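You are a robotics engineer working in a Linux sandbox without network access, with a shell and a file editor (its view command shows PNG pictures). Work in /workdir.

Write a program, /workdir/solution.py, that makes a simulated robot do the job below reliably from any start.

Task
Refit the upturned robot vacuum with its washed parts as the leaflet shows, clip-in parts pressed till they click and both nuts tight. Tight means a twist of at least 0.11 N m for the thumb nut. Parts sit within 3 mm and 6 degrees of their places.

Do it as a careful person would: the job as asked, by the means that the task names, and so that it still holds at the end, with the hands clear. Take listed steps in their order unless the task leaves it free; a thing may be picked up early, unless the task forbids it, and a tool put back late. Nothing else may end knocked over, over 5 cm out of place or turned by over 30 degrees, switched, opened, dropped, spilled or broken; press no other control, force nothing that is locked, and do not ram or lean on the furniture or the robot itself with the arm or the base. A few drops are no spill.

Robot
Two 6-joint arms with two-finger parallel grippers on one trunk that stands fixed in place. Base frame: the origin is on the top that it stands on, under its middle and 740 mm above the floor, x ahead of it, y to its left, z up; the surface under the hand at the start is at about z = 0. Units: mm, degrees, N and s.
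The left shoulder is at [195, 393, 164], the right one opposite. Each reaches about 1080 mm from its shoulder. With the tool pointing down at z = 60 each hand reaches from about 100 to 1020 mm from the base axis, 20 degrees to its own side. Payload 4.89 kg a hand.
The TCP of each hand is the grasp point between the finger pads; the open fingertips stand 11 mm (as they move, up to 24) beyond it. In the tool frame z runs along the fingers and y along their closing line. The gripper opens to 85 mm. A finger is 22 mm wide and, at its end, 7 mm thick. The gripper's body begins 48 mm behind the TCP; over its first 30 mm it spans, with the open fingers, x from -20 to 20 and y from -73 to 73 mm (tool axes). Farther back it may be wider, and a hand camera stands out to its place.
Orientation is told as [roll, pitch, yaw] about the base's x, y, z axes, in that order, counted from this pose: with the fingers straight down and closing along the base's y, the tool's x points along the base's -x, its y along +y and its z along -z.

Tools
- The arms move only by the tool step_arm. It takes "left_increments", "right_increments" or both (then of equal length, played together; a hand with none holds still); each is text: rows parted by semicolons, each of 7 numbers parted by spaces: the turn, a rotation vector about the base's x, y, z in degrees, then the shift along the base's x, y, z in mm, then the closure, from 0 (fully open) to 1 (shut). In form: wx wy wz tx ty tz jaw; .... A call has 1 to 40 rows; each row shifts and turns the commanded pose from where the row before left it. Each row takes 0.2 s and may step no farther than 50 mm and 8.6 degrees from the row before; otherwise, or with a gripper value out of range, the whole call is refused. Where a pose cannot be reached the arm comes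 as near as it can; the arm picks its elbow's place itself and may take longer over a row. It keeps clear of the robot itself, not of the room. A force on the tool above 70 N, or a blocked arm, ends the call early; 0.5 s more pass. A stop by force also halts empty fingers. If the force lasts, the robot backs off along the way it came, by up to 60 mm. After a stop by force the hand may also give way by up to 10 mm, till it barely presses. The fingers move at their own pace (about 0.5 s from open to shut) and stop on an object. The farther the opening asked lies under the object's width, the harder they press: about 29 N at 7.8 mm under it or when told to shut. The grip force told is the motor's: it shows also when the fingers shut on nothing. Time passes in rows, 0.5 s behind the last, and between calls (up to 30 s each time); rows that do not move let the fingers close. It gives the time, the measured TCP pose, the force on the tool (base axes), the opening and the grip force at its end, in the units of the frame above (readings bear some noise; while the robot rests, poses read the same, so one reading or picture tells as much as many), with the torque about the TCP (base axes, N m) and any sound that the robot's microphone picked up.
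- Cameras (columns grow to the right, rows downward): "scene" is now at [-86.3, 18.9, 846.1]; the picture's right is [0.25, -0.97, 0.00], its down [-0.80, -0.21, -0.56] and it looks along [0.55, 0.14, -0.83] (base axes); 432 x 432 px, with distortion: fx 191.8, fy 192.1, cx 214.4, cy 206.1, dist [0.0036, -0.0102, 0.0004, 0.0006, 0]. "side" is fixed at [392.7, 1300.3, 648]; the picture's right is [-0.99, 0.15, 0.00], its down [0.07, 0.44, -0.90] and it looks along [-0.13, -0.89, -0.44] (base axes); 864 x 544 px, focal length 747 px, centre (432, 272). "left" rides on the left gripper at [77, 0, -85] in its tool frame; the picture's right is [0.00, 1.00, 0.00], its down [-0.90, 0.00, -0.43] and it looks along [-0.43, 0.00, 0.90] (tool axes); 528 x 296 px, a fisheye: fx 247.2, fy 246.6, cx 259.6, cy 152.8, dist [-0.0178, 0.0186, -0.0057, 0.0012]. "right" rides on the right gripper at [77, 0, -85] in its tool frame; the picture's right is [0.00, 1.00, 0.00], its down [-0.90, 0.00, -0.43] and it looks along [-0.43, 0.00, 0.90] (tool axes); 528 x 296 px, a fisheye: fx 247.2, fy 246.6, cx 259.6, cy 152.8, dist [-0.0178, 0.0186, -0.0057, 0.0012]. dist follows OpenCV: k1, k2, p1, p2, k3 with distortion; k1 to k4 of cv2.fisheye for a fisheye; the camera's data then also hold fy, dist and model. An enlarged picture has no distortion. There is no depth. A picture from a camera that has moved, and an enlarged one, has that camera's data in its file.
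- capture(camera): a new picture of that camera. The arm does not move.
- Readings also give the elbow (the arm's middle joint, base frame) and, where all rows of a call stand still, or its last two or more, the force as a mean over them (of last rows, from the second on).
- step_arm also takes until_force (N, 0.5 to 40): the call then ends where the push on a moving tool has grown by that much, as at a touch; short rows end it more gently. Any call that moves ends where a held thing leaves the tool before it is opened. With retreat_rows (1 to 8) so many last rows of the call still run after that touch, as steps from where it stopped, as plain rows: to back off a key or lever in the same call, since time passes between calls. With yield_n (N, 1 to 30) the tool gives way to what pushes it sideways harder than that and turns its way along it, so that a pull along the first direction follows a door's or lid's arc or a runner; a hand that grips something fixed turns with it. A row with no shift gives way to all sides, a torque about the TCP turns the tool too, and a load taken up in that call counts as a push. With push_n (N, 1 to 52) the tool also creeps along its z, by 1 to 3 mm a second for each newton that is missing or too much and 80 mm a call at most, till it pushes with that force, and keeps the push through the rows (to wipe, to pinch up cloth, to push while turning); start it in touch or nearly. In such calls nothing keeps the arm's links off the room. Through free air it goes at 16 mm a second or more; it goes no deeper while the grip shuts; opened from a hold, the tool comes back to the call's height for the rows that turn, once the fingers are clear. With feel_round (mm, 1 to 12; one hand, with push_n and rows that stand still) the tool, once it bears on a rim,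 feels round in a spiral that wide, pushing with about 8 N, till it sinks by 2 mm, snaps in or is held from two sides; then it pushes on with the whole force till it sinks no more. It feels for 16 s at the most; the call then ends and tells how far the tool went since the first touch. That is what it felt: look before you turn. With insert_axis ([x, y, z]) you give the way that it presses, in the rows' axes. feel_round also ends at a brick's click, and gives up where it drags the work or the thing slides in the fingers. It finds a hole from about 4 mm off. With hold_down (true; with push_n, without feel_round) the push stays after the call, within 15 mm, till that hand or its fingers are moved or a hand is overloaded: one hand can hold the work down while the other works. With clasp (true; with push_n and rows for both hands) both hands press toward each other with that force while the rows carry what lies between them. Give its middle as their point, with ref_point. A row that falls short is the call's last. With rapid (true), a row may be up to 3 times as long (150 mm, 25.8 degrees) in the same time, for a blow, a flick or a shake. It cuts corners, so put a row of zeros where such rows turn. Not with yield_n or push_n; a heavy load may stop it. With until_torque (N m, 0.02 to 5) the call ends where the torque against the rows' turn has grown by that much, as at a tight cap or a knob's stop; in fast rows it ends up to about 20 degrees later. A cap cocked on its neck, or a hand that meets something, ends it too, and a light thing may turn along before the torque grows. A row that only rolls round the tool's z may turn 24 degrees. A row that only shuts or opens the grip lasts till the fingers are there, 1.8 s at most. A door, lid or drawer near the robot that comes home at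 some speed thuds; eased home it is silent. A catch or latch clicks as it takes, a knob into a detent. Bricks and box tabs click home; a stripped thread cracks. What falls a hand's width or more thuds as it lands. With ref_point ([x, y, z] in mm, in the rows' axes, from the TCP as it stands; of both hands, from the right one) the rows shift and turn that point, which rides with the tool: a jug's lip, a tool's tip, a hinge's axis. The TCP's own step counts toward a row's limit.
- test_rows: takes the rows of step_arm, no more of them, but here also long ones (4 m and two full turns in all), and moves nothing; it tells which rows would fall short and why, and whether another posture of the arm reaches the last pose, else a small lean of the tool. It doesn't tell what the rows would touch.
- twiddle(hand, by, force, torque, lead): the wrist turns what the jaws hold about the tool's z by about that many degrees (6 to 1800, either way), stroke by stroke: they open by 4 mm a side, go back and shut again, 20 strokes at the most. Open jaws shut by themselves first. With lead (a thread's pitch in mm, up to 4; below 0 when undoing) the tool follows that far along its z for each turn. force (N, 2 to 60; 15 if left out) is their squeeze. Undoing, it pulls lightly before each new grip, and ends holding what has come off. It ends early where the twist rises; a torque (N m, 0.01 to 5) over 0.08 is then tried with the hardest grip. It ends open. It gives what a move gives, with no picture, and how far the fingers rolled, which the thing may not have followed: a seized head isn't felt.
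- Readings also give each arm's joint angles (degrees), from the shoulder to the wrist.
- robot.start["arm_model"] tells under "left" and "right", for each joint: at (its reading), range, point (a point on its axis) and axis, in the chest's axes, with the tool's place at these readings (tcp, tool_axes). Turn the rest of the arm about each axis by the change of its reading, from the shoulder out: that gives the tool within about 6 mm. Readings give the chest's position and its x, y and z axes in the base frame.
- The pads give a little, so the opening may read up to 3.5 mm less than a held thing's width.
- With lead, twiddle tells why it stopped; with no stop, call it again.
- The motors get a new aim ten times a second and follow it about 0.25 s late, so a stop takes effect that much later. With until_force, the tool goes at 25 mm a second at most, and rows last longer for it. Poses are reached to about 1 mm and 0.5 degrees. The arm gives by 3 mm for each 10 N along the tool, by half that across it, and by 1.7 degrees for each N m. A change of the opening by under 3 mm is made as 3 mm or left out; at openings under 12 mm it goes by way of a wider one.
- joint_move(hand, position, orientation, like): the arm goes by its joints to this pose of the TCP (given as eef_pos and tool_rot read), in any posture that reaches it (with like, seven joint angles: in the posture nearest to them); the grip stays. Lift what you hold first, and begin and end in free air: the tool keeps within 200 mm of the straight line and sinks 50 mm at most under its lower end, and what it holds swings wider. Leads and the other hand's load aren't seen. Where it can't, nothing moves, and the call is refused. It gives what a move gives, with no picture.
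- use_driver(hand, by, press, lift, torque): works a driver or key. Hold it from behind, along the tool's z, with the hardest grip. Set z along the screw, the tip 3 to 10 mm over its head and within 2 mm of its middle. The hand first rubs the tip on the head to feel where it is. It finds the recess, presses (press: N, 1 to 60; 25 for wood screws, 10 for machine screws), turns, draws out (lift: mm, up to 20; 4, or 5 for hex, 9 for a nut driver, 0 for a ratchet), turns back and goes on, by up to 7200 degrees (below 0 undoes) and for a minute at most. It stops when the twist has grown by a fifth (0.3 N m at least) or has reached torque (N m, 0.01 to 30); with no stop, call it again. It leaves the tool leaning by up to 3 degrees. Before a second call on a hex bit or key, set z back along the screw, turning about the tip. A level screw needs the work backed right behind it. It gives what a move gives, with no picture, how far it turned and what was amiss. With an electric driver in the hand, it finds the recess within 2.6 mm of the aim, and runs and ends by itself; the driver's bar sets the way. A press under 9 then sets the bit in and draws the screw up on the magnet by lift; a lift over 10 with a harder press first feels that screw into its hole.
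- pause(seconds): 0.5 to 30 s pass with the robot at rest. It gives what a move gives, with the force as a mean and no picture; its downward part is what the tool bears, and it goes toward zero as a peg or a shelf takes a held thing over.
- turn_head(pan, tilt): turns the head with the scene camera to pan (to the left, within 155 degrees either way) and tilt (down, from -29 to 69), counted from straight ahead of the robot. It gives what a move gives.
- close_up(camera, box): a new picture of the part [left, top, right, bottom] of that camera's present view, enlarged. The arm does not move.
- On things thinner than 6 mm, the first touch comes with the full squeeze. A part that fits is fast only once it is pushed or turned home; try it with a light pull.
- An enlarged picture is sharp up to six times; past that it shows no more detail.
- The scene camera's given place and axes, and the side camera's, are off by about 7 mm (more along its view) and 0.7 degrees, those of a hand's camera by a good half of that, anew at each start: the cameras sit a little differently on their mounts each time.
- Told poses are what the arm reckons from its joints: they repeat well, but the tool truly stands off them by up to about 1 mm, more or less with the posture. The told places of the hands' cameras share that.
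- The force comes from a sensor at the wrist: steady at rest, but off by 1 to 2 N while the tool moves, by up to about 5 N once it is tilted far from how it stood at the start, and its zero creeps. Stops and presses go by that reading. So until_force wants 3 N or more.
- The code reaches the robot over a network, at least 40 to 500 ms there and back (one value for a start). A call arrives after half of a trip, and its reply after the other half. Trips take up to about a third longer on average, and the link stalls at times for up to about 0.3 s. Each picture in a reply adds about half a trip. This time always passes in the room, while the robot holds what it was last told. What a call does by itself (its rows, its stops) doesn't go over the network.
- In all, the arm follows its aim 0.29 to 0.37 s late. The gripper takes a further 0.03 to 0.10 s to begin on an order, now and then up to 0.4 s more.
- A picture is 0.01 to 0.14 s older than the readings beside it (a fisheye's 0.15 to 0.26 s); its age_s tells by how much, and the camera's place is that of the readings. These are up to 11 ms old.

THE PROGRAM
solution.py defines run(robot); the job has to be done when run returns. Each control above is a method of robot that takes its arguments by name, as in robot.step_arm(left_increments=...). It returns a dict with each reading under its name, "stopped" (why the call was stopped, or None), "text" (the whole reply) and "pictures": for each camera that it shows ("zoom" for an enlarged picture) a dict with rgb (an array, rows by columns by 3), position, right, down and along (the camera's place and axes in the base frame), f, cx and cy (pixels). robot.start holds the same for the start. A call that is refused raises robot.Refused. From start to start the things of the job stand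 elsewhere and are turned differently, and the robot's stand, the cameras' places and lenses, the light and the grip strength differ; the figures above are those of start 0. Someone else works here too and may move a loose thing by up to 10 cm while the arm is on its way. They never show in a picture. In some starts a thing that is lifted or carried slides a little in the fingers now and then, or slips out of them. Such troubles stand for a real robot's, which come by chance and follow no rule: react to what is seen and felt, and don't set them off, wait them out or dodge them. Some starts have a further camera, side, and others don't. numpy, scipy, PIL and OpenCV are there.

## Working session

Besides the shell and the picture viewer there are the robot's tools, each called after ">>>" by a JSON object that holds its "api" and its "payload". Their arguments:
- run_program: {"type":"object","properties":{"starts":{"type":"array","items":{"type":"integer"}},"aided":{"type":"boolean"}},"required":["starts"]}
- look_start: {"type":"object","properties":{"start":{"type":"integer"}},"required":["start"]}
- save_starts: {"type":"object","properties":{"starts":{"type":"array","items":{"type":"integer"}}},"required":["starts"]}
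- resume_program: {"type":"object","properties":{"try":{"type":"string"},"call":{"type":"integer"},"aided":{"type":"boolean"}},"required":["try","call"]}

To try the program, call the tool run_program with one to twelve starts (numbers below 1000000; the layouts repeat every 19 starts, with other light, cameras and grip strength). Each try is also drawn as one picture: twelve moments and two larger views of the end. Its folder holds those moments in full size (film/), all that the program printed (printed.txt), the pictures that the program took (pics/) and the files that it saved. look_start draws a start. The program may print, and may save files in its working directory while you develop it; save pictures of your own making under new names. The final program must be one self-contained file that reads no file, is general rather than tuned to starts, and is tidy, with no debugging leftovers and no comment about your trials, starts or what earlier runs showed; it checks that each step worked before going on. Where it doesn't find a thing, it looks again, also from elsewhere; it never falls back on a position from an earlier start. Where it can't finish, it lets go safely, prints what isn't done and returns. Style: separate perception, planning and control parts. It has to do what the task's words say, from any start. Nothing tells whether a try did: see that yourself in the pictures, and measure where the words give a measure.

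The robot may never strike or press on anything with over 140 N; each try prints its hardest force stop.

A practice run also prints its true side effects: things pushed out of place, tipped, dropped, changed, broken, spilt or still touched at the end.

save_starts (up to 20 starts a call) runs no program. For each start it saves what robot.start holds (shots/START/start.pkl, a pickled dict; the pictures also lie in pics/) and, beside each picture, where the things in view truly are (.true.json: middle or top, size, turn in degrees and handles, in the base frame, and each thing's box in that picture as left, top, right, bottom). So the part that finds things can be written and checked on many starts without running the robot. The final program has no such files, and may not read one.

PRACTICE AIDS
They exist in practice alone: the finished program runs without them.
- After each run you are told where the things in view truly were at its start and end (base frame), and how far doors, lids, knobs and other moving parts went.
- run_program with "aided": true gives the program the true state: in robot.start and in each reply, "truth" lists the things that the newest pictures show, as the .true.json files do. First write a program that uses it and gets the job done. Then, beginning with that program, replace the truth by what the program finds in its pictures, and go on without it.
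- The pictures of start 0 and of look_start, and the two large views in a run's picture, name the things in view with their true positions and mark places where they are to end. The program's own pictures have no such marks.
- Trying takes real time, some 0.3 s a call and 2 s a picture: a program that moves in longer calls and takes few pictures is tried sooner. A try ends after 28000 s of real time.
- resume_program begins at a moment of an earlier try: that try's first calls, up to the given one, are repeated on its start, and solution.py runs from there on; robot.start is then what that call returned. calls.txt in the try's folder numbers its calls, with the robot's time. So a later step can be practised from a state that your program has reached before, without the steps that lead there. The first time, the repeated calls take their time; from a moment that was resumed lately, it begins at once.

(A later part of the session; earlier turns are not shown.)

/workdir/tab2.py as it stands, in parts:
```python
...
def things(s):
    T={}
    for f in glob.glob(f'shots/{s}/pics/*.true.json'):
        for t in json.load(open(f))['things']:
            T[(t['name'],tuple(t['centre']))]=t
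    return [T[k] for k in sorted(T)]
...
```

View /tmp/a.png

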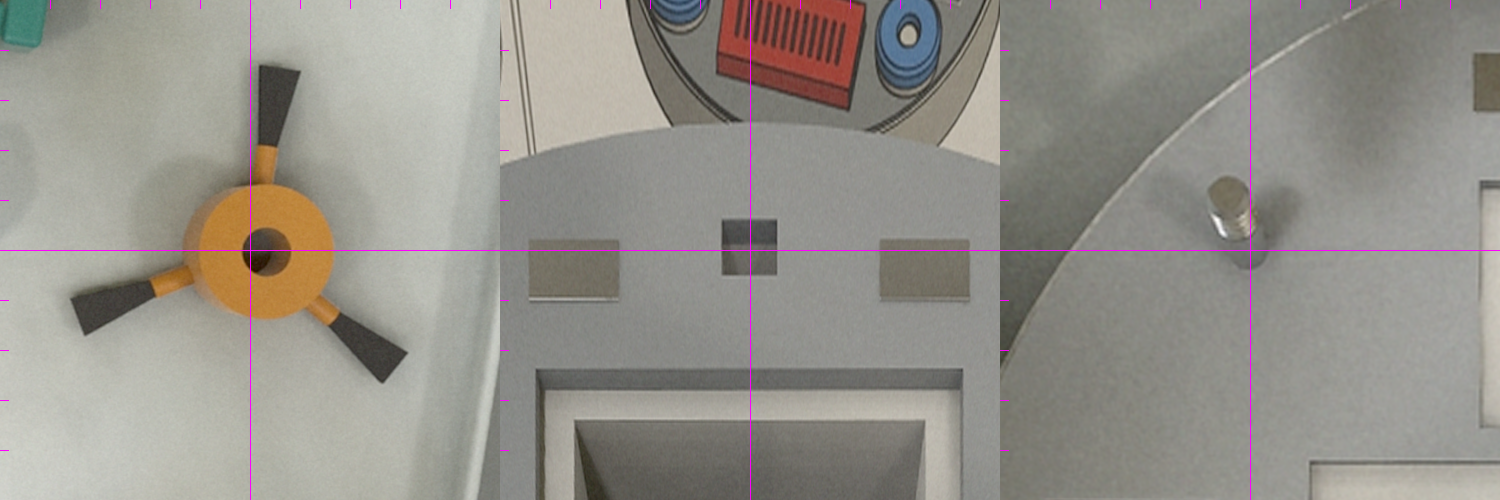

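```bash
cd /workdir; ls; ls src; cat src/10_geometry.py; cat geo.py
```

```text
ex1.py
ex2.py
ex3.py
ex4.py
ex5.py
ex6.py
ex7.py
ex8.py
ex9.py
fitparts.py
fitstud.py
fitvac.py
fitvac2.py
geo.py
lib0.py
mont.py
mount0.pkl
pics
runs
shots
solution.py
src
start0
tab.py
tab2.py
vac.pkl
vac2.pkl
10_geometry.py
"""Refits the upturned robot vacuum with its washed parts, in the leaflet's order.

Units are mm, degrees and N. Poses are 4 x 4 matrices. The vacuum's frame stands on the table
under its middle, with x toward the castor; a part's frame is under its middle, turned as fitted.
"""
from dataclasses import dataclass, field

import cv2
import numpy as np
from scipy.spatial.transform import Rotation

# ======================================================================================
# Geometry
# ======================================================================================

X, Y, Z = np.eye(3)


def unit(v):
    return v / np.maximum(np.linalg.norm(v, axis=-1, keepdims=True), 1e-12)


def twist(six):
    """The pose given by a shift and a rotation vector."""
    pose = np.eye(4)
    pose[:3, :3] = cv2.Rodrigues(np.radians(np.asarray(six[3:], float)))[0]
    pose[:3, 3] = six[:3]
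    return pose


def shift(x=0.0, y=0.0, z=0.0):
    return twist([x, y, z, 0, 0, 0])


def spin(axis, degrees):
    return twist([0, 0, 0, *(axis * degrees)])


def invert(pose):
    return np.linalg.inv(pose)


def carry(pose, points):
    return points @ pose[:3, :3].T + pose[:3, 3]


def difference(a, b):
    """Shift and rotation vector, in the common frame's axes, that lead from pose a to pose b."""
    turn = Rotation.from_matrix(b[:3, :3] @ a[:3, :3].T).as_rotvec(degrees=True)
    return np.r_[b[:3, 3] - a[:3, 3], turn]


def stepped(pose, six):
    """The pose shifted, and turned about its own origin, in the common frame's axes."""
    result = twist([0, 0, 0, *six[3:]]) @ pose
    result[:3, 3] = pose[:3, 3] + six[:3]
    return result


def heading(pose):
    return np.degrees(np.arctan2(pose[1, 0], pose[0, 0]))


def tilt(pose):
    return np.degrees(np.arccos(np.clip(pose[2, 2], -1, 1)))


def wrap(angle, period=360):
    return (angle + period / 2) % period - period / 2


def level(pose):
    return shift(*pose[:3, 3]) @ spin(Z, heading(pose))


class Shape:
    """Boxes, drums and balls, with points on the edges that show in a picture."""

    def __init__(self):
        self.edges, self.boxes, self.drums, self.balls = [], [], [], []

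    def _edge(self, points, tangent, face1, face2, rounding, weight):
        ones = np.ones((len(points), 1))
        self.edges.append(np.hstack([points, ones * tangent, ones * face1, ones * face2,
                                     ones * rounding, ones * weight]))

    def line(self, a, b, face1, face2, rounding=0.0, weight=1.0):
        a, b = np.array(a, float), np.array(b, float)
        count = int(np.clip(np.linalg.norm(b - a) / 3, 4, 20))
        along = (np.arange(count)[:, None] + 1) / (count + 1)
        self._edge(a + along * (b - a), unit(b - a), face1, face2, rounding, weight)
        return self

    def rim(self, x, y, z, size_x, size_y):
        """The upper edge of a rectangular pocket."""
        a, b = size_x / 2, size_y / 2
        for k in (1, -1):
            self.line([x + k * a, y - b, z], [x + k * a, y + b, z], Z, -k * X)
            self.line([x - a, y + k * b, z], [x + a, y + k * b, z], Z, -k * Y)
        return self

    def circle(self, centre, axis, radius, up=1, out=1, weight=1.0):
        u = unit(np.cross(axis, [0.3, 0.5, 0.8]))
        angles = np.linspace(0, 2 * np.pi, int(np.clip(2.5 * radius, 16, 160)), endpoint=False)[:, None]
        radial = np.cos(angles) * u + np.sin(angles) * np.cross(axis, u)
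        self._edge(centre + radius * radial, np.cross(axis, radial), axis * up, radial * out, 0, weight)
        return self

    def block(self, low, high):
        """A box that hides things but has no edges of its own."""
        low, high = np.array(low, float), np.array(high, float)
        self.boxes.append((np.minimum(low, high), np.maximum(low, high)))
        return self

    def box(self, x, y, size_x, size_y, bottom, top, rounding=0.8, foot=0.4):
        centre, half = np.array([x, y, (bottom + top) / 2]), np.array([size_x, size_y, top - bottom]) / 2
        self.block(centre - half, centre + half)
        core = np.diag(half - rounding)
        for i, j, k in ((0, 1, 2), (1, 2, 0), (2, 0, 1)):
            for a, b in ((1, 1), (1, -1), (-1, 1), (-1, -1)):
                offset = a * core[j] + b * core[k]
                weight = foot if offset[2] < 0 else 1.0
                if weight:
                    self.line(centre + offset - core[i], centre + offset + core[i],
                              a * np.eye(3)[j], b * np.eye(3)[k], rounding, weight)
        return self

    def drum(self, centre, axis, radius, start, end, weights=(0.4, 1.0)):
        centre = np.array(centre, float)
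        self.drums.append((centre, axis, radius, start, end))
        for place, up, weight in zip((start, end), (-1, 1), weights):
            if weight:
                self.circle(centre + place * axis, axis, radius, up, 1, weight)
        return self

    def ball(self, centre, radius):
        self.balls.append((np.array(centre, float), radius))
        return self

    def hides(self, points, eye, margin=-0.35):
        """Which points lie behind the shape, grown by the margin, as seen from the eye."""
        ray, hidden = eye - points, np.zeros(len(points), bool)
        with np.errstate(all="ignore"):
            for low, high in self.boxes:
                a, b = (low - margin - points) / ray, (high + margin - points) / ray
                enter, leave = np.minimum(a, b).max(1), np.maximum(a, b).min(1)
                hidden |= (leave > enter) & (leave > 0) & (enter < 1)
            for centre, axis, radius, start, end in self.drums:
                height, rise = (points - centre) @ axis, ray @ axis
                p, d = points - centre - np.outer(height, axis), ray - np.outer(rise, axis)
                dd, pd = (d * d).sum(1), (p * d).sum(1)
                root = np.sqrt(pd ** 2 - dd * ((p * p).sum(1) - (radius + margin) ** 2))
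                a, b = (start - margin - height) / rise, (end + margin - height) / rise
                enter = np.maximum((-pd - root) / dd, np.minimum(a, b))
                leave = np.minimum((-pd + root) / dd, np.maximum(a, b))
                hidden |= (leave > enter) & (leave > 0) & (enter < 1)
            for centre, radius in self.balls:
                p = points - centre
                dd, pd = (ray * ray).sum(1), (p * ray).sum(1)
                hidden |= np.sqrt(pd ** 2 - dd * ((p * p).sum(1) - (radius + margin) ** 2)) > pd
        return hidden

    def outline(self, eye):
        """Points, tangents and weights of the edges and silhouettes seen from the eye."""
        edges = np.vstack(self.edges)
        core, tangent, face1, face2 = (edges[:, i:i + 3] for i in (0, 3, 6, 9))
        sight, corner = unit(eye - core), unit(face1 + face2)
        facing1, facing2 = (sight * face1).sum(1), (sight * face2).sum(1)
        across = unit(np.cross(tangent, sight))
        across *= np.sign((across * corner).sum(1))[:, None]
        crease = (facing1 > 0) & (facing2 > 0)
        points = [core + edges[:, 12:13] * np.where(crease[:, None], corner, across)]
        tangents = [tangent]
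        weights = [edges[:, 13] * np.where(crease, 0.6, 1.0) * (np.maximum(facing1, facing2) > 0.1)]
        for centre, axis, radius, start, end in self.drums:
            toward = eye - centre - ((eye - centre) @ axis) * axis
            cosine, toward = radius / max(np.linalg.norm(toward), 1e-6), unit(toward)
            count = int(np.clip((end - start) / 2, 3, 24))
            along = np.linspace(start, end, count + 2)[1:-1, None] * axis
            for side in (1, -1) if cosine < 0.6 else ():
                radial = cosine * toward + side * np.sqrt(1 - cosine ** 2) * np.cross(axis, toward)
                points.append(centre + radius * radial + along)
                tangents.append(np.tile(axis, (count, 1)))
                weights.append(np.ones(count))
        for centre, radius in self.balls:
            cosine, toward = radius / np.linalg.norm(eye - centre), unit(eye - centre)
            ring = Shape().circle(centre + radius * cosine * toward, toward, radius * np.sqrt(1 - cosine ** 2))
            points.append(ring.edges[0][:, :3])
            tangents.append(ring.edges[0][:, 3:6])
            weights.append(ring.edges[0][:, 13])
        points, tangents, weights = np.vstack(points), np.vstack(tangents), np.concatenate(weights)
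        seen = (weights > 0) & ~self.hides(points, eye)
        return points[seen], tangents[seen], weights[seen]


import numpy as np, cv2, pickle
from scipy.spatial.transform import Rotation as Rot
from scipy.optimize import least_squares
X,Y,Z=np.eye(3)
def unit(v): return v/np.maximum(np.linalg.norm(v,axis=-1,keepdims=True),1e-12)
def rotv(w): return Rot.from_rotvec(np.radians(w)).as_matrix()
class View:
    def __init__(s,pic,mount=np.zeros(6)):
        s.pic=pic; s.rgb=pic['rgb']; s.M0=np.array([pic['right'],pic['down'],pic['along']]); u,_,vt=np.linalg.svd(s.M0); s.M0=u@vt; s.C0=np.array(pic['position'])
        s.img=cv2.GaussianBlur(s.rgb.astype(np.float32),(0,0),0.7)
        s.set(mount)
    def set(s,m,w=np.zeros(3)):
        s.C=s.C0+s.M0.T@m[:3]+w; s.M=rotv(m[3:6])@s.M0
    def project(s,P):
        d=(P-s.C)@s.M.T
        return d[:,:2]/d[:,2:]*s.pic['f']+[s.pic['cx']-.5,s.pic['cy']-.5]
    def ground(s,uv,z):
        d=np.array([(uv[0]+.5-s.pic['cx'])/s.pic['f'],(uv[1]+.5-s.pic['cy'])/s.pic['f'],1])@s.M
        return s.C+d*(z-s.C[2])/d[2]
class Shape:
    def __init__(s): s.rows=[]; s.boxes=[]; s.drums=[]; s.balls=[]; s.sides=[]
    def line(s,a,b,n1,n2,r=0,n=12):
        t=np.linspace(.08,.92,n)[:,None]; a=np.array(a,float); b=np.array(b,float); o=np.ones((n,1))
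        s.rows.append(np.hstack([a+t*(b-a),o*unit(b-a),o*n1,o*n2,o*r]))
    def pocket(s,x,y,z,sx,sy,n=12):
        for k in (1,-1):
            s.line([x+k*sx/2,y-sy/2,z],[x+k*sx/2,y+sy/2,z],Z,-k*X,0,n)
            s.line([x-sx/2,y+k*sy/2,z],[x+sx/2,y+k*sy/2,z],Z,-k*Y,0,n)
        return s
    def box(s,x,y,z0,sx,sy,z1,r=0,bottom=True):
        c=np.array([x,y,(z0+z1)/2]); h=np.array([sx,sy,z1-z0])/2; s.boxes.append((c,h)); E=np.eye(3); g=h-r
        for i in range(3):
            j,k=(i+1)%3,(i+2)%3
            for a in (1,-1):
                for b in (1,-1):
                    if not bottom and (a*E[j]+b*E[k])[2]<0: continue
                    m=c+a*g[j]*E[j]+b*g[k]*E[k]; s.line(m-g[i]*E[i],m+g[i]*E[i],a*E[j],b*E[k],r)
        return s
    def ring(s,c,ax,R,up=1,out=1,n=36):
        u=unit(np.cross(ax,[.3,.5,.8])); v=np.cross(ax,u); t=np.linspace(0,2*np.pi,n,endpoint=False)[:,None]; d=np.cos(t)*u+np.sin(t)*v; o=np.ones((n,1))
        s.rows.append(np.hstack([c+R*d,np.cross(ax,d),o*ax*up,d*out,o*0])); return s
    def drum(s,c,ax,R,a,b,ends=(1,1)):
        c=np.array(c,float); s.drums.append((c,ax,R,a,b))
        if ends[0]: s.ring(c+a*ax,ax,R,-1)
        if ends[1]: s.ring(c+b*ax,ax,R,1)
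        return s
    def ball(s,c,R): s.balls.append((np.array(c,float),R)); return s
    def hides(s,P,eye,eps=.35):
        d=eye-P; hid=np.zeros(len(P),bool)
        with np.errstate(all='ignore'):
            for c,h in s.boxes:
                a=(c-h+eps-P)/d; b=(c+h-eps-P)/d
                lo=np.minimum(a,b).max(1); hi=np.maximum(a,b).min(1); hid|=(hi>lo)&(hi>0)&(lo<1)
            for c,ax,R,a,b in s.drums:
                p=P-c; pz=p@ax; dz=d@ax; p=p-np.outer(pz,ax); e=d-np.outer(dz,ax)
                A=(e*e).sum(1); B=(p*e).sum(1); D=B*B-A*((p*p).sum(1)-(R-eps)**2); q=np.sqrt(D)
                t1=(a+eps-pz)/dz; t2=(b-eps-pz)/dz
                lo=np.maximum((-B-q)/A,np.minimum(t1,t2)); hi=np.minimum((-B+q)/A,np.maximum(t1,t2)); hid|=(D>0)&(hi>lo)&(hi>0)&(lo<1)
            for c,R in s.balls:
                p=P-c; A=(d*d).sum(1); B=(p*d).sum(1); D=B*B-A*((p*p).sum(1)-(R-eps)**2); hid|=(D>0)&(-B+np.sqrt(D)>0)
        return hid
    def outline(s,eye):
        E=np.vstack(s.rows); Q,T,n1,n2,r=E[:,:3],E[:,3:6],E[:,6:9],E[:,9:12],E[:,12:]
        v=unit(eye-Q); f1=(v*n1).sum(1); f2=(v*n2).sum(1); mid=unit(n1+n2)
        n=unit(np.cross(T,v)); n*=np.sign((n*mid).sum(1))[:,None]
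        P=[Q+r*np.where(((f1>0)&(f2>0))[:,None],mid,n)]; Ts=[T]; vis=[np.maximum(f1,f2)>.1]
        t=np.linspace(.1,.9,12)[:,None]
        for c,ax,R,a,b in s.drums:
            e=eye-c; e=e-(e@ax)*ax; D=np.linalg.norm(e); e/=D; k=min(R/D,1)
            for g in (1,-1):
                P.append(c+R*(k*e+g*np.sqrt(1-k*k)*np.cross(ax,e))+(a+t*(b-a))*ax); Ts.append(np.tile(ax,(12,1))); vis.append(np.full(12,k<1))
        for c,R in s.balls:
            e=eye-c; D=np.linalg.norm(e); e/=D; k=R/D; u=unit(np.cross(e,[.3,.5,.1])); w=np.cross(e,u); a=np.linspace(0,2*np.pi,36,endpoint=False)[:,None]; d=np.cos(a)*u+np.sin(a)*w
            P.append(c+R*(k*e+np.sqrt(1-k*k)*d)); Ts.append(np.cross(e,d)); vis.append(np.ones(36,bool))
        P=np.vstack(P)
        return P,np.vstack(Ts),np.concatenate(vis)
def place(shape,R,p,view,vis=False):
    eye=R.T@(view.C-p); P,T,ok=shape.outline(eye)
    if vis: ok&=~shape.hides(P,eye)
    return P@R.T+p,T@R.T,ok
def search(view,uv,tan,reach):
    nrm=tan[:,::-1]*[1,-1]; s=np.arange(-np.ceil(reach)-1,np.ceil(reach)+1.1,.5)
    prof=0
    for t in (-3,-1.5,0,1.5,3):
        g=(uv[:,None]+nrm[:,None]*s[None,:,None]+t*tan[:,None]).astype(np.float32)
        prof=prof+cv2.remap(view.img,g[...,0],g[...,1],cv2.INTER_LINEAR,borderMode=cv2.BORDER_REPLICATE)/5
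    d=np.linalg.norm(prof[:,2:]-prof[:,:-2],axis=2); s=s[1:-1]
    peak=(d[:,1:-1]>=d[:,2:])&(d[:,1:-1]>d[:,:-2])
    rel=d/(prof[:,1:-1].mean(2)+25)
    sc=np.where(peak,np.sqrt(rel[:,1:-1])*np.exp(-.5*(s[1:-1]/(reach*.6))**2),0); k=sc.argmax(1)+1; i=np.arange(len(k))
    a,b,c=d[i,k-1],d[i,k],d[i,k+1]; off=s[k]+.25*(a-c)/np.minimum(a-2*b+c,-1e-6)
    return uv+nrm*off[:,None],nrm,np.where(sc.max(1)>0,rel[i,k],0)
def fit(build,x0,views,reaches,prior=None,verbose=True):
    """build(x,i,view)->(shape,R,p); may set the view's camera"""
    x=np.array(x0,float)
    for reach in reaches:
        data=[]
        for i,v in enumerate(views):
            sh,R,p=build(x,i,v); P,T,ok=place(sh,R,p,v,True); uv=v.project(P); tan=unit(v.project(P+.1*T)-uv)
            ok&=(uv>4).all(1)&(uv<523).all(1)
            sc=v.pic['f']/np.median((P-v.C)@v.M[2])
            if not ok.any(): print('none visible',i,x); ok[0]=True
            q,n,st=search(v,uv[ok],tan[ok],max(2,reach*sc)); data.append((ok,q,n,np.clip((st-.01)/.04,0,1)/sc))
        def res(x):
            o=[]
            for i,(v,(ok,q,n,w)) in enumerate(zip(views,data)):
                sh,R,p=build(x,i,v); P,_,_=place(sh,R,p,v); o.append(((v.project(P[ok])-q)*n).sum(1)*w)
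            if prior is not None: o.append(prior(x))
            return np.concatenate(o)
        for it in range(3):
            r=res(x)
            if it==0: J=np.array([(res(x+1e-3*e)-r)/1e-3 for e in np.eye(len(x))]).T
            w=1/(1+(r/max(.12,reach*.2))**2)
            if prior is not None: w[-len(prior(x)):]=1
            x=x-np.linalg.solve(J.T@(J*w[:,None])+1e-3*np.eye(len(x)),J.T@(w*r))
        r=res(x)
        if verbose: print(reach,'med',np.median(abs(r)).round(3),'p80',np.percentile(abs(r),80).round(3))
    return x
def draw(build,x,views,out,cols=3,size=0):
    from mont import mont
    ims=[]
    for i,v in views:
        sh,R,p=build(x,i,v); P,T,ok=place(sh,R,p,v,True); im=np.ascontiguousarray((255*(v.rgb[...,::-1]/255.)**.7).astype(np.uint8))
        for u in v.project(P[ok]): cv2.circle(im,tuple(int(a*16) for a in u),16,(255,0,255),-1,cv2.LINE_AA,4)
        ims.append(im)
    mont(ims,out,cols,size)
def load(f): return View(pickle.load(open(f,'rb'))['pic'])
```

```bash
cd /workdir; cat lib0.py; cat fitvac2.py; cat fitparts.py; cat tab2.py; cat mont.py
```

```text
import numpy as np, pickle
from scipy.spatial.transform import Rotation as Rot
R0=np.diag([-1.,1,-1])
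def rpy(r,p,y): return Rot.from_euler('xyz',[r,p,y],degrees=True).as_matrix()@R0
class Arm:
    def __init__(s,robot,side,shared):
        s.robot=robot; s.side=side; s.sh=shared; s.jaw=0.0
    @property
    def last(s): return s.sh['last']
    @property
    def pos(s): return np.array(s.last[s.side+'_eef_pos'],float)
    @property
    def R(s): return rpy(*s.last[s.side+'_tool_rot'])
    @property
    def force(s): return np.array(s.last[s.side+'_wrist_force'],float)
    @property
    def width(s): return s.last[s.side+'_grip_width']
    def rows(s,rows,**kw):
        t='; '.join(' '.join('%.3f'%v for v in r) for r in rows)
        r=s.robot.step_arm(**{s.side+'_increments':t},**kw)
        s.sh['last']=r
        if r['stopped']: print('STOPPED',r['stopped'])
        return r
    def go(s,p,R=None,step=40,**kw):
        p=np.array(p,float)
        w=np.zeros(3) if R is None else np.degrees(Rot.from_matrix(R@s.R.T).as_rotvec())
        d=p-s.pos
        n=int(max(1,np.ceil(np.linalg.norm(d)/step),np.ceil(np.linalg.norm(w)/8)))
        rows=[[*(w/n),*(d/n),s.jaw]]*n
        for i in range(0,n,40): r=s.rows(rows[i:i+40],**kw)
        return r
import cv2
def project(pic,P):
    P=np.asarray(P,float); d=P-pic['position']
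    x,y,z=d@pic['right'],d@pic['down'],d@pic['along']
    if pic.get('model')=='fisheye':
        r=np.hypot(x,y); th=np.arctan2(r,z); k=pic['dist']
        td=th*(1+k[0]*th**2+k[1]*th**4+k[2]*th**6+k[3]*th**8)
        s=td/np.maximum(r,1e-9)
        return np.stack([pic['cx']+pic['f']*x*s,pic['cy']+pic['fy']*y*s],-1)
    return np.stack([pic['cx']+pic['f']*x/z,pic['cy']+pic.get('fy',pic['f'])*y/z],-1)
def save(name,rgb): cv2.imwrite(name,np.ascontiguousarray(rgb[...,::-1]))
def zoom_at(robot,cam,pic,P,half):
    u,v=project(pic,P)
    box=[int(max(0,u-half)),int(max(0,v-half)),int(min(527,u+half)),int(min(295,v+half))]
    return robot.close_up(camera=cam,box=box)['pictures']['zoom']
CAM_T=np.array([77.,0,-85])
def aim(P,dist,R):
    """TCP so that the camera's axis (raised 8 deg) passes through P at that distance"""
    a=np.radians(25.5-6); ax=R@np.array([-np.sin(a),0,np.cos(a)])
    return np.asarray(P,float)-dist*ax-R@CAM_T
def campic(arm,pic0):
    p=dict(pic0); R=arm.R; a=np.radians(25.6)
    p['position']=arm.pos+R@CAM_T; p['right']=R[:,1]; p['along']=R@np.array([-np.sin(a),0,np.cos(a)]); p['down']=R@np.array([-np.cos(a),0,-np.sin(a)])
    return p
def shot(robot,arm,P,radius,name):
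    pic=campic(arm,robot.start['pictures'][arm.side])
    half=max(44,247*radius/np.linalg.norm(np.array(P)-pic['position']))
    z=zoom_at(robot,arm.side,pic,P,half)
    save(name+'.png',z['rgb'])
    pickle.dump({'pic':z,'pos':arm.pos,'R':arm.R},open(name+'.pkl','wb'))
    return z
def test(arm,poses):
    p,R=arm.pos,arm.R; rows=[]
    for q,Q in poses:
        q=np.array(q,float)
        w=np.degrees(Rot.from_matrix(Q@R.T).as_rotvec()); rows.append([*w,*(q-p),0]); p,R=q,Q
    t='; '.join(' '.join('%.3f'%v for v in r) for r in rows)
    return arm.robot.test_rows(**{arm.side+'_increments':t})
def fk(model,q,chest=np.array([0,0,164.])):
    T=np.eye(4); pts=[]
    for a,at,p,ax in zip(q,model['at'],model['point'],model['axis']):
        pts.append(T[:3,:3]@p+T[:3,3]+chest)
        if np.linalg.norm(ax)<.5: continue
        R=Rot.from_rotvec(np.radians(a-at)*np.array(ax)/np.linalg.norm(ax)).as_matrix()
        M=np.eye(4); M[:3,:3]=R; M[:3,3]=np.array(p)-R@p; T=T@M
    return T[:3,:3]@model['tcp']+T[:3,3]+chest, T[:3,:3]@np.array(model['tool_axes']).T, np.array(pts)
def to_rpy(R): return Rot.from_matrix(R@R0.T).as_euler('xyz',degrees=True)
def joint_path(arm,model,q,n=30):
    q0=np.array(arm.last[arm.side+'_joint angles'],float); q=np.array(q,float)
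    p,R,_=fk(model,q0); rows=[]
    for t in np.linspace(0,1,n+1)[1:]:
        p1,R1,_=fk(model,q0+t*(q-q0))
        rows.append([*np.degrees(Rot.from_matrix(R1@R.T).as_rotvec()),*(p1-p),arm.jaw]); p,R=p1,R1
    return arm.rows(rows)
def brief(r):
    t=r['text']
    if 'short' not in t: return 'ok'
    import re
    m=re.search(r'row (\d+): (.*?); short by ([\d.]+)',t)
    w={'the arm would meet the robot\'s body':'B','the arm would meet the other arm':'O'}.get(m.group(2),m.group(2)[:10])
    return '%s%s:%d'%(w,m.group(1),float(m.group(3)))
def settle(arm): 
    arm.sh['last']=arm.robot.pause(seconds=0.6)
from fitvac import *
x0=pickle.load(open('vac.pkl','rb')); n=len(views); nd=len(K)
def b(x,i,v):
    e=x[16+nd+6*i:16+nd+6*i+6]; m=x[6*side[i]:6*side[i]+6].copy(); m[3:]+=e[3:]
    v.set(m,e[:3]); return vac(tuple(x[16:16+nd])),rotv([0,0,x[15]]),np.array([360,100,0])+x[12:15]*[1,1,0]
pw=np.tile([.3,.3,.3,2,2,2],n)
x=fit(b,np.r_[x0,np.zeros(6*n)],views,[1.5,1,.8],lambda x:np.r_[.002*x[:16],pw*x[16+nd:],10*x[16+K.index('gx')]]); print(x[:16]); print({k:round(float(a),2) for k,a in zip(K,x[16:])})
for i in range(n): print(fs[i][-8:],x[16+nd+6*i:16+nd+6*i+6])
pickle.dump(x,open('vac2.pkl','wb'))
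# fixed, rounded geometry -> camera mounts
D2=dict(top=66,led=4,dx=-94,dsx=55.5,dsy=115.5,dix=45.4,diy=105.4,gx=0,gsx=93.5,gsy=153.5,rx=21,rsx=30.2,rsy=129.4,bx=78,bsx=49.5,bsy=85.5,bix=37.4,biy=71.4,wx=0,wy=112,wsx=77.5,wsy=35.5,mx=-79,my=97,ms=11.05,cx=127,cs=11.05)
def b3(x,i,v):
    e=x[16+6*i:16+6*i+6]; m=x[6*side[i]:6*side[i]+6].copy(); m[3:]+=e[3:]
    v.set(m,e[:3]); return vac(tuple(D2.values())),rotv([0,0,x[15]]),np.array([360,100,0])+x[12:15]
x[14]=0
x=fit(b3,np.r_[x[:16],np.zeros(6*n)],views,[1.5,1,.8],lambda x:np.r_[.002*x[:16],pw*x[16:]]); print(x[:16])
pickle.dump(x[:12].reshape(2,6),open('mount0.pkl','wb'))
from geo import *
import glob,sys
np.set_printoptions(precision=2,suppress=True,linewidth=160)
MO=pickle.load(open('mount0.pkl','rb'))
O=[0,0,0]
def guard(d):
    s=Shape()
    for k in (1,-1): s.box(k*(d.sx-d.w)/2,0,0,d.w,d.sy,d.h,d.r,False).box(0,k*(d.sy-d.w)/2,0,d.sx,d.w,d.h,d.r,False)
    return s
def roll(d):
    s=Shape()
    for k in (1,-1): s.drum([k*d.o,0,d.z],Y,d.R,-d.L,d.L).drum([k*d.o,0,d.z],Y,d.r,-d.l,d.l)
    return s
M={
'batt':(1,(282,527,-9),dict(sx=36,sy=70,h=38,r=.8,hx=6,hy=28,H=48),lambda d:Shape().box(0,0,0,d.sx,d.sy,d.h,d.r).box(0,0,d.h-2,d.hx,d.hy,d.H,d.r,False)),
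'cover':(1,(224,531,-9),dict(sx=48,sy=84,h=16,r=.8),lambda d:Shape().box(0,0,0,d.sx,d.sy,d.h,d.r)),
'drive':(1,(224,373,-9),dict(sx=76,sy=34,h=30,r=.8,R=26,z=26,w=8,hr=17,hw=9),lambda d:Shape().box(0,0,0,d.sx,d.sy,d.h,d.r).drum([0,0,d.z],Y,d.R,-d.w,d.w).drum([0,0,d.z],Y,d.hr,-d.hw,d.hw)),
'guard':(1,(474,461,-9),dict(sx=92,sy=152,w=8,h=14,r=.8),guard),
'roll':(1,(364.5,478.5,-9),dict(o=27.8,z=14,R=14,L=60,r=9,l=64),roll),
'nut':(1,(312,342,-9),dict(R=12,h=12,r=4),lambda d:Shape().drum(O,Z,d.R,0,d.h).ring(d.h*Z,Z,d.r,1,-1)),
'brush':(1,(376,349,-9),dict(R=12,h=14,r=4.3),lambda d:Shape().drum(O,Z,d.R,0,d.h).ring(d.h*Z,Z,d.r,1,-1)),
'castor':(0,(311,-226,-4),dict(R=14,a=15,b=29,r=11,z=29),lambda d:Shape().drum(O,Z,d.R,d.a,d.b).ball(d.z*Z,d.r)),
'disc':(0,(317,-146,-4),dict(R=27,a=15,b=22,r=9,c=30,q=7.5,e=31.5),lambda d:Shape().drum(O,Z,d.R,d.a,d.b).drum(O,Z,d.r,d.b,d.c).ring(d.e*Z,Z,d.q)),
'pad':(0,(227,-175,-4),dict(R=27,a=2,b=10,q=25,h=12,r=9),lambda d:Shape().drum(O,Z,d.R,d.a,d.b).drum(O,Z,d.q,d.b,d.h,(0,1)).ring(d.h*Z,Z,d.r,1,-1)),
'foam':(0,(407,-146,-4),dict(sx=36,sy=44,h=49,r=.8),lambda d:Shape().box(0,0,0,d.sx,d.sy,d.h,d.r)),
'pleat':(0,(401,-231,-4),dict(sx=36,sy=44,h=49,r=.8),lambda d:Shape().box(0,0,0,d.sx,d.sy,d.h,d.r)),
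'cup':(0,(485,-176,-4),dict(sx=44,sy=104,h=40,r=.6,ix=39,iy=99,fx=39,fy=6,H=54),lambda d:Shape().box(0,0,0,d.sx,d.sy,d.h,d.r).pocket(0,0,d.h,d.ix,d.iy).box(0,0,d.h-5,d.fx,d.fy,d.H,d.r,False)),
'lid':(0,(478,-300.5,-3.6),dict(sx=54,sy=114,h=22,r=.6),lambda d:Shape().box(0,0,0,d.sx,d.sy,d.h,d.r)),
}
for name in sys.argv[1:]:
    side,(px,py,yaw),D,mk=M[name]; K=list(D); nd=len(K)
    views=[load(f) for f in sorted(glob.glob('runs/008_start0/%s?.pkl'%name))]; n=len(views); d0=np.array(list(D.values()),float)
    def b(x,i,v):
        v.set(MO[side],x[4+nd+3*i:7+nd+3*i]); return mk(type('o',(),dict(zip(K,x[4:])))),rotv([0,0,yaw+x[3]]),np.array([px,py,4])+x[:3]
    x=np.r_[np.zeros(4),d0,np.zeros(3*n)]; draw(b,x,list(enumerate(views)),'/tmp/a.png',4,350)
    x=fit(b,x,views,[5,4,3,2],lambda x:np.r_[.02*x[:4],2*x[2],3*(x[4:4+nd]-d0),2*x[4+nd:]],False)
    x=fit(b,x,views,[2,1.5,1.5,1,.7,.7],lambda x:np.r_[.02*x[:4],.3*x[2],.05*(x[4:4+nd]-d0),.5*x[4+nd:]],False)
    print(name,x[:4]+[px,py,4,yaw],{k:round(float(a),2) for k,a in zip(K,x[4:])},abs(x[4+nd:]).max().round(2))
    draw(b,x,list(enumerate(views)),'/tmp/f_%s.png'%name,4,400)
import json,glob,pickle,numpy as np
def things(s):
    T={}
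    for f in glob.glob(f'shots/{s}/pics/*.true.json'):
        for t in json.load(open(f))['things']:
            T[(t['name'],tuple(t['centre']))]=t
    return [T[k] for k in sorted(T)]
if __name__=='__main__':
  for s in range(19):
    st=pickle.load(open(f'shots/{s}/start.pkl','rb'))
    o=''
    for t in things(s):
        if t['name'] in('battery cover','battery pack','drive module'):
            c=np.array(t['centre'][:2]); o+=' %s(%d,%d) L%3d R%3d |'%(t['name'][-5:],*c,np.linalg.norm(c-[60,420]),np.linalg.norm(c-[60,-420]))
    print(s,o, st['arm_model']['left']['point'][0],len(things(s)))
import sys,cv2,numpy as np
def mont(files,out,cols,size=None,label=False):
    ims=[cv2.imread(f) if isinstance(f,str) else f for f in files]
    if size: ims=[cv2.resize(i,(size,int(size*i.shape[0]/i.shape[1])),interpolation=cv2.INTER_AREA if size<i.shape[1] else cv2.INTER_CUBIC) for i in ims]
    h=max(i.shape[0] for i in ims); w=max(i.shape[1] for i in ims)
    rows=(len(ims)+cols-1)//cols
    M=np.zeros((rows*h,cols*w,3),np.uint8)
    for k,i in enumerate(ims):
        if label and isinstance(files[k],str):
            i=i.copy(); cv2.putText(i,'/'.join(files[k].split('/')[-2:])[-34:],(3,12),0,0.4,(0,255,255),1)
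        M[k//cols*h:k//cols*h+i.shape[0],k%cols*w:k%cols*w+i.shape[1]]=i
    cv2.imwrite(out,M)
if __name__=='__main__':
    mont(sys.argv[4:],sys.argv[1],int(sys.argv[2]),int(sys.argv[3]),True)
```

View /workdir/start0/pics/000_side.png

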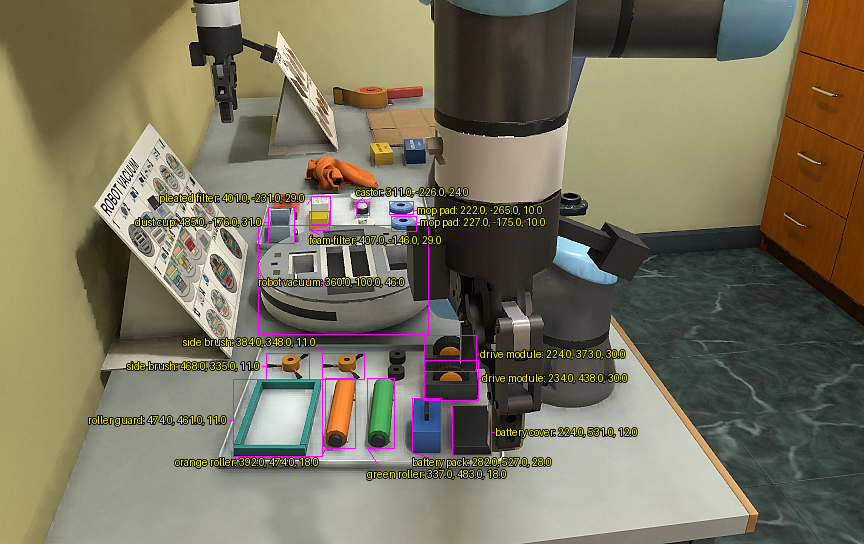

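```bash
cd /workdir; python3 mont.py /tmp/a.png 3 528 runs/003_start0/pics/013_zoom.png runs/003_start0/pics/017_zoom.png runs/003_start0/pics/010_zoom.png; ls runs/003_start0/pics; python3 tab2.py; python3 -c "
from tab2 import *
for t in things(0): print(t)"
```

```text
000_left.json
000_left.png
000_right.json
000_right.png
000_scene.json
000_scene.png
000_side.json
000_side.png
002_right.json
002_right.png
003_zoom.json
003_zoom.png
004_zoom.json
004_zoom.png
005_zoom.json
005_zoom.png
006_zoom.json
006_zoom.png
009_right.json
009_right.png
010_zoom.json
010_zoom.png
012_right.json
012_right.png
013_zoom.json
013_zoom.png
016_left.json
016_left.png
017_zoom.json
017_zoom.png
0  cover(224,531) L198 R965 |  pack(282,527) L246 R972 | odule(224,373) L170 R809 | odule(234,438) L174 R875 | [60.0, 420.0, 0.0] 16
1  cover(205,482) L157 R913 |  pack(262,489) L213 R931 | odule(234,393) L176 R831 | odule(237,327) L199 R767 | [60.0, 420.0, 0.0] 16
2  cover(215,533) L191 R965 |  pack(273,540) L244 R983 | odule(244,444) L185 R883 | odule(247,378) L191 R819 | [60.0, 420.0, 0.0] 16
3  cover(211,391) L153 R824 |  pack(269,398) L210 R844 | odule(238,302) L213 R743 | odule(240,236) L257 R680 | [60.0, 420.0, 0.0] 16
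4  cover(180,430) L120 R858 |  pack(238,435) L178 R873 | odule(205,274) L205 R708 | odule(205,340) L165 R773 | [60.0, 420.0, 0.0] 16
5  cover(205,491) L161 R922 |  pack(263,495) L216 R937 | odule(226,335) L186 R773 | odule(228,401) L169 R838 | [60.0, 420.0, 0.0] 16
6  cover(218,402) L159 R837 |  pack(276,403) L216 R850 | odule(233,245) L246 R687 | odule(237,311) L207 R752 | [60.0, 420.0, 0.0] 16
7  cover(230,480) L180 R915 |  pack(288,485) L237 R933 | odule(255,324) L217 R769 | odule(255,390) L197 R833 | [60.0, 420.0, 0.0] 16
8  cover(218,402) L159 R837 |  pack(276,403) L216 R850 | odule(232,244) L246 R685 | odule(237,310) L208 R751 | [60.0, 420.0, 0.0] 16
9  cover(207,408) L147 R840 |  pack(265,411) L205 R855 | odule(227,251) L237 R691 | odule(229,317) L197 R756 | [60.0, 420.0, 0.0] 16
10  cover(224,383) L168 R819 |  pack(282,389) L224 R838 | odule(250,293) L228 R737 | odule(252,227) L272 R674 | [60.0, 420.0, 0.0] 16
11  cover(204,532) L182 R962 |  pack(262,536) L232 R977 | odule(227,375) L172 R812 | odule(228,441) L169 R877 | [60.0, 420.0, 0.0] 16
12  cover(196,486) L151 R916 |  pack(253,495) L207 R935 | odule(228,398) L169 R835 | odule(233,332) L194 R771 | [60.0, 420.0, 0.0] 16
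13  cover(214,404) L154 R838 |  pack(272,409) L212 R855 | odule(240,248) L248 R691 | odule(240,314) L208 R755 | [60.0, 420.0, 0.0] 16
14  cover(213,390) L155 R824 |  pack(271,396) L212 R842 | odule(240,301) L215 R743 | odule(241,235) L258 R679 | [60.0, 420.0, 0.0] 16
15  cover(199,435) L139 R866 |  pack(256,446) L197 R887 | odule(233,348) L187 R787 | odule(239,282) L226 R724 | [60.0, 420.0, 0.0] 16
16  cover(208,389) L151 R822 |  pack(265,399) L206 R844 | odule(240,301) L215 R743 | odule(245,236) L260 R681 | [60.0, 420.0, 0.0] 16
17  cover(215,397) L156 R831 |  pack(273,399) L214 R846 | odule(232,240) L248 R682 | odule(235,305) L209 R745 | [60.0, 420.0, 0.0] 16
18  cover(180,530) L162 R957 |  pack(238,535) L211 R971 | odule(205,374) L152 R807 | odule(205,440) L146 R872 | [60.0, 420.0, 0.0] 16
{'name': 'battery cover', 'centre': [224.0, 531.0, 12.0], 'size': [84.0, 48.0, 16.0], 'yaw': -99.0, 'tilt': 0, 'foot_top_z': [4.0, 21.0], 'box': [53, 45, 97, 85]}
{'name': 'battery pack', 'centre': [282.0, 527.0, 28.0], 'size': [70.0, 36.0, 48.0], 'yaw': -99.0, 'tilt': 0, 'foot_top_z': [4.0, 53.0], 'box': [55, 79, 95, 110]}
{'name': 'castor', 'centre': [311.0, -226.0, 24.0], 'size': [28.0, 28.0, 40.0], 'yaw': -94.0, 'tilt': 0, 'foot_top_z': [4.0, 44.0]}
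{'name': 'drive module', 'centre': [224.0, 373.0, 30.0], 'size': [34.0, 76.0, 52.0], 'yaw': -99.0, 'tilt': 0, 'foot_top_z': [4.0, 57.0], 'box': [11, 54, 43, 100]}
{'name': 'drive module', 'centre': [234.0, 438.0, 30.0], 'size': [34.0, 76.0, 52.0], 'yaw': -99.0, 'tilt': 0, 'foot_top_z': [4.0, 57.0], 'box': [28, 54, 61, 101]}
{'name': 'dust cup', 'centre': [485.0, -176.0, 31.0], 'size': [104.0, 44.0, 54.0], 'yaw': -94.0, 'tilt': 0, 'foot_top_z': [4.0, 58.0]}
{'name': 'foam filter', 'centre': [407.0, -146.0, 29.0], 'size': [44.0, 36.0, 49.0], 'yaw': -94.0, 'tilt': 0, 'foot_top_z': [4.0, 53.0]}
{'name': 'green roller', 'centre': [337.0, 483.0, 18.0], 'size': [128.0, 28.0, 28.0], 'yaw': -99.0, 'tilt': 0, 'foot_top_z': [4.0, 32.0], 'box': [45, 108, 92, 133]}
{'name': 'mop pad', 'centre': [222.0, -265.0, 10.0], 'size': [54.0, 54.0, 12.0], 'yaw': -94.0, 'tilt': 0, 'foot_top_z': [4.0, 16.0]}
{'name': 'mop pad', 'centre': [227.0, -175.0, 10.0], 'size': [54.0, 54.0, 12.0], 'yaw': -94.0, 'tilt': 0, 'foot_top_z': [4.0, 16.0]}
{'name': 'orange roller', 'centre': [392.0, 474.0, 18.0], 'size': [128.0, 28.0, 28.0], 'yaw': -99.0, 'tilt': 0, 'foot_top_z': [4.0, 32.0], 'box': [50, 133, 93, 154]}
{'name': 'pleated filter', 'centre': [401.0, -231.0, 29.0], 'size': [44.0, 36.0, 49.0], 'yaw': -94.0, 'tilt': 0, 'foot_top_z': [4.0, 53.0]}
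{'name': 'robot vacuum', 'centre': [360.0, 100.0, 46.0], 'size': [310.0, 310.0, 92.0], 'yaw': -90.0, 'tilt': 0, 'foot_top_z': [0.0, 92.0], 'box': [-19, 99, 27, 194]}
{'name': 'roller guard', 'centre': [474.0, 461.0, 11.0], 'size': [152.0, 92.0, 14.0], 'yaw': -99.0, 'tilt': 0, 'foot_top_z': [4.0, 18.0], 'box': [52, 152, 107, 197]}
{'name': 'side brush', 'centre': [384.0, 348.0, 11.0], 'size': [68.0, 59.0, 15.0], 'yaw': -99.0, 'tilt': 0, 'foot_top_z': [4.0, 19.0], 'box': [30, 127, 47, 152]}
{'name': 'side brush', 'centre': [468.0, 335.0, 11.0], 'size': [68.0, 59.0, 15.0], 'yaw': -99.0, 'tilt': 0, 'foot_top_z': [4.0, 19.0], 'box': [37, 158, 54, 180]}
```

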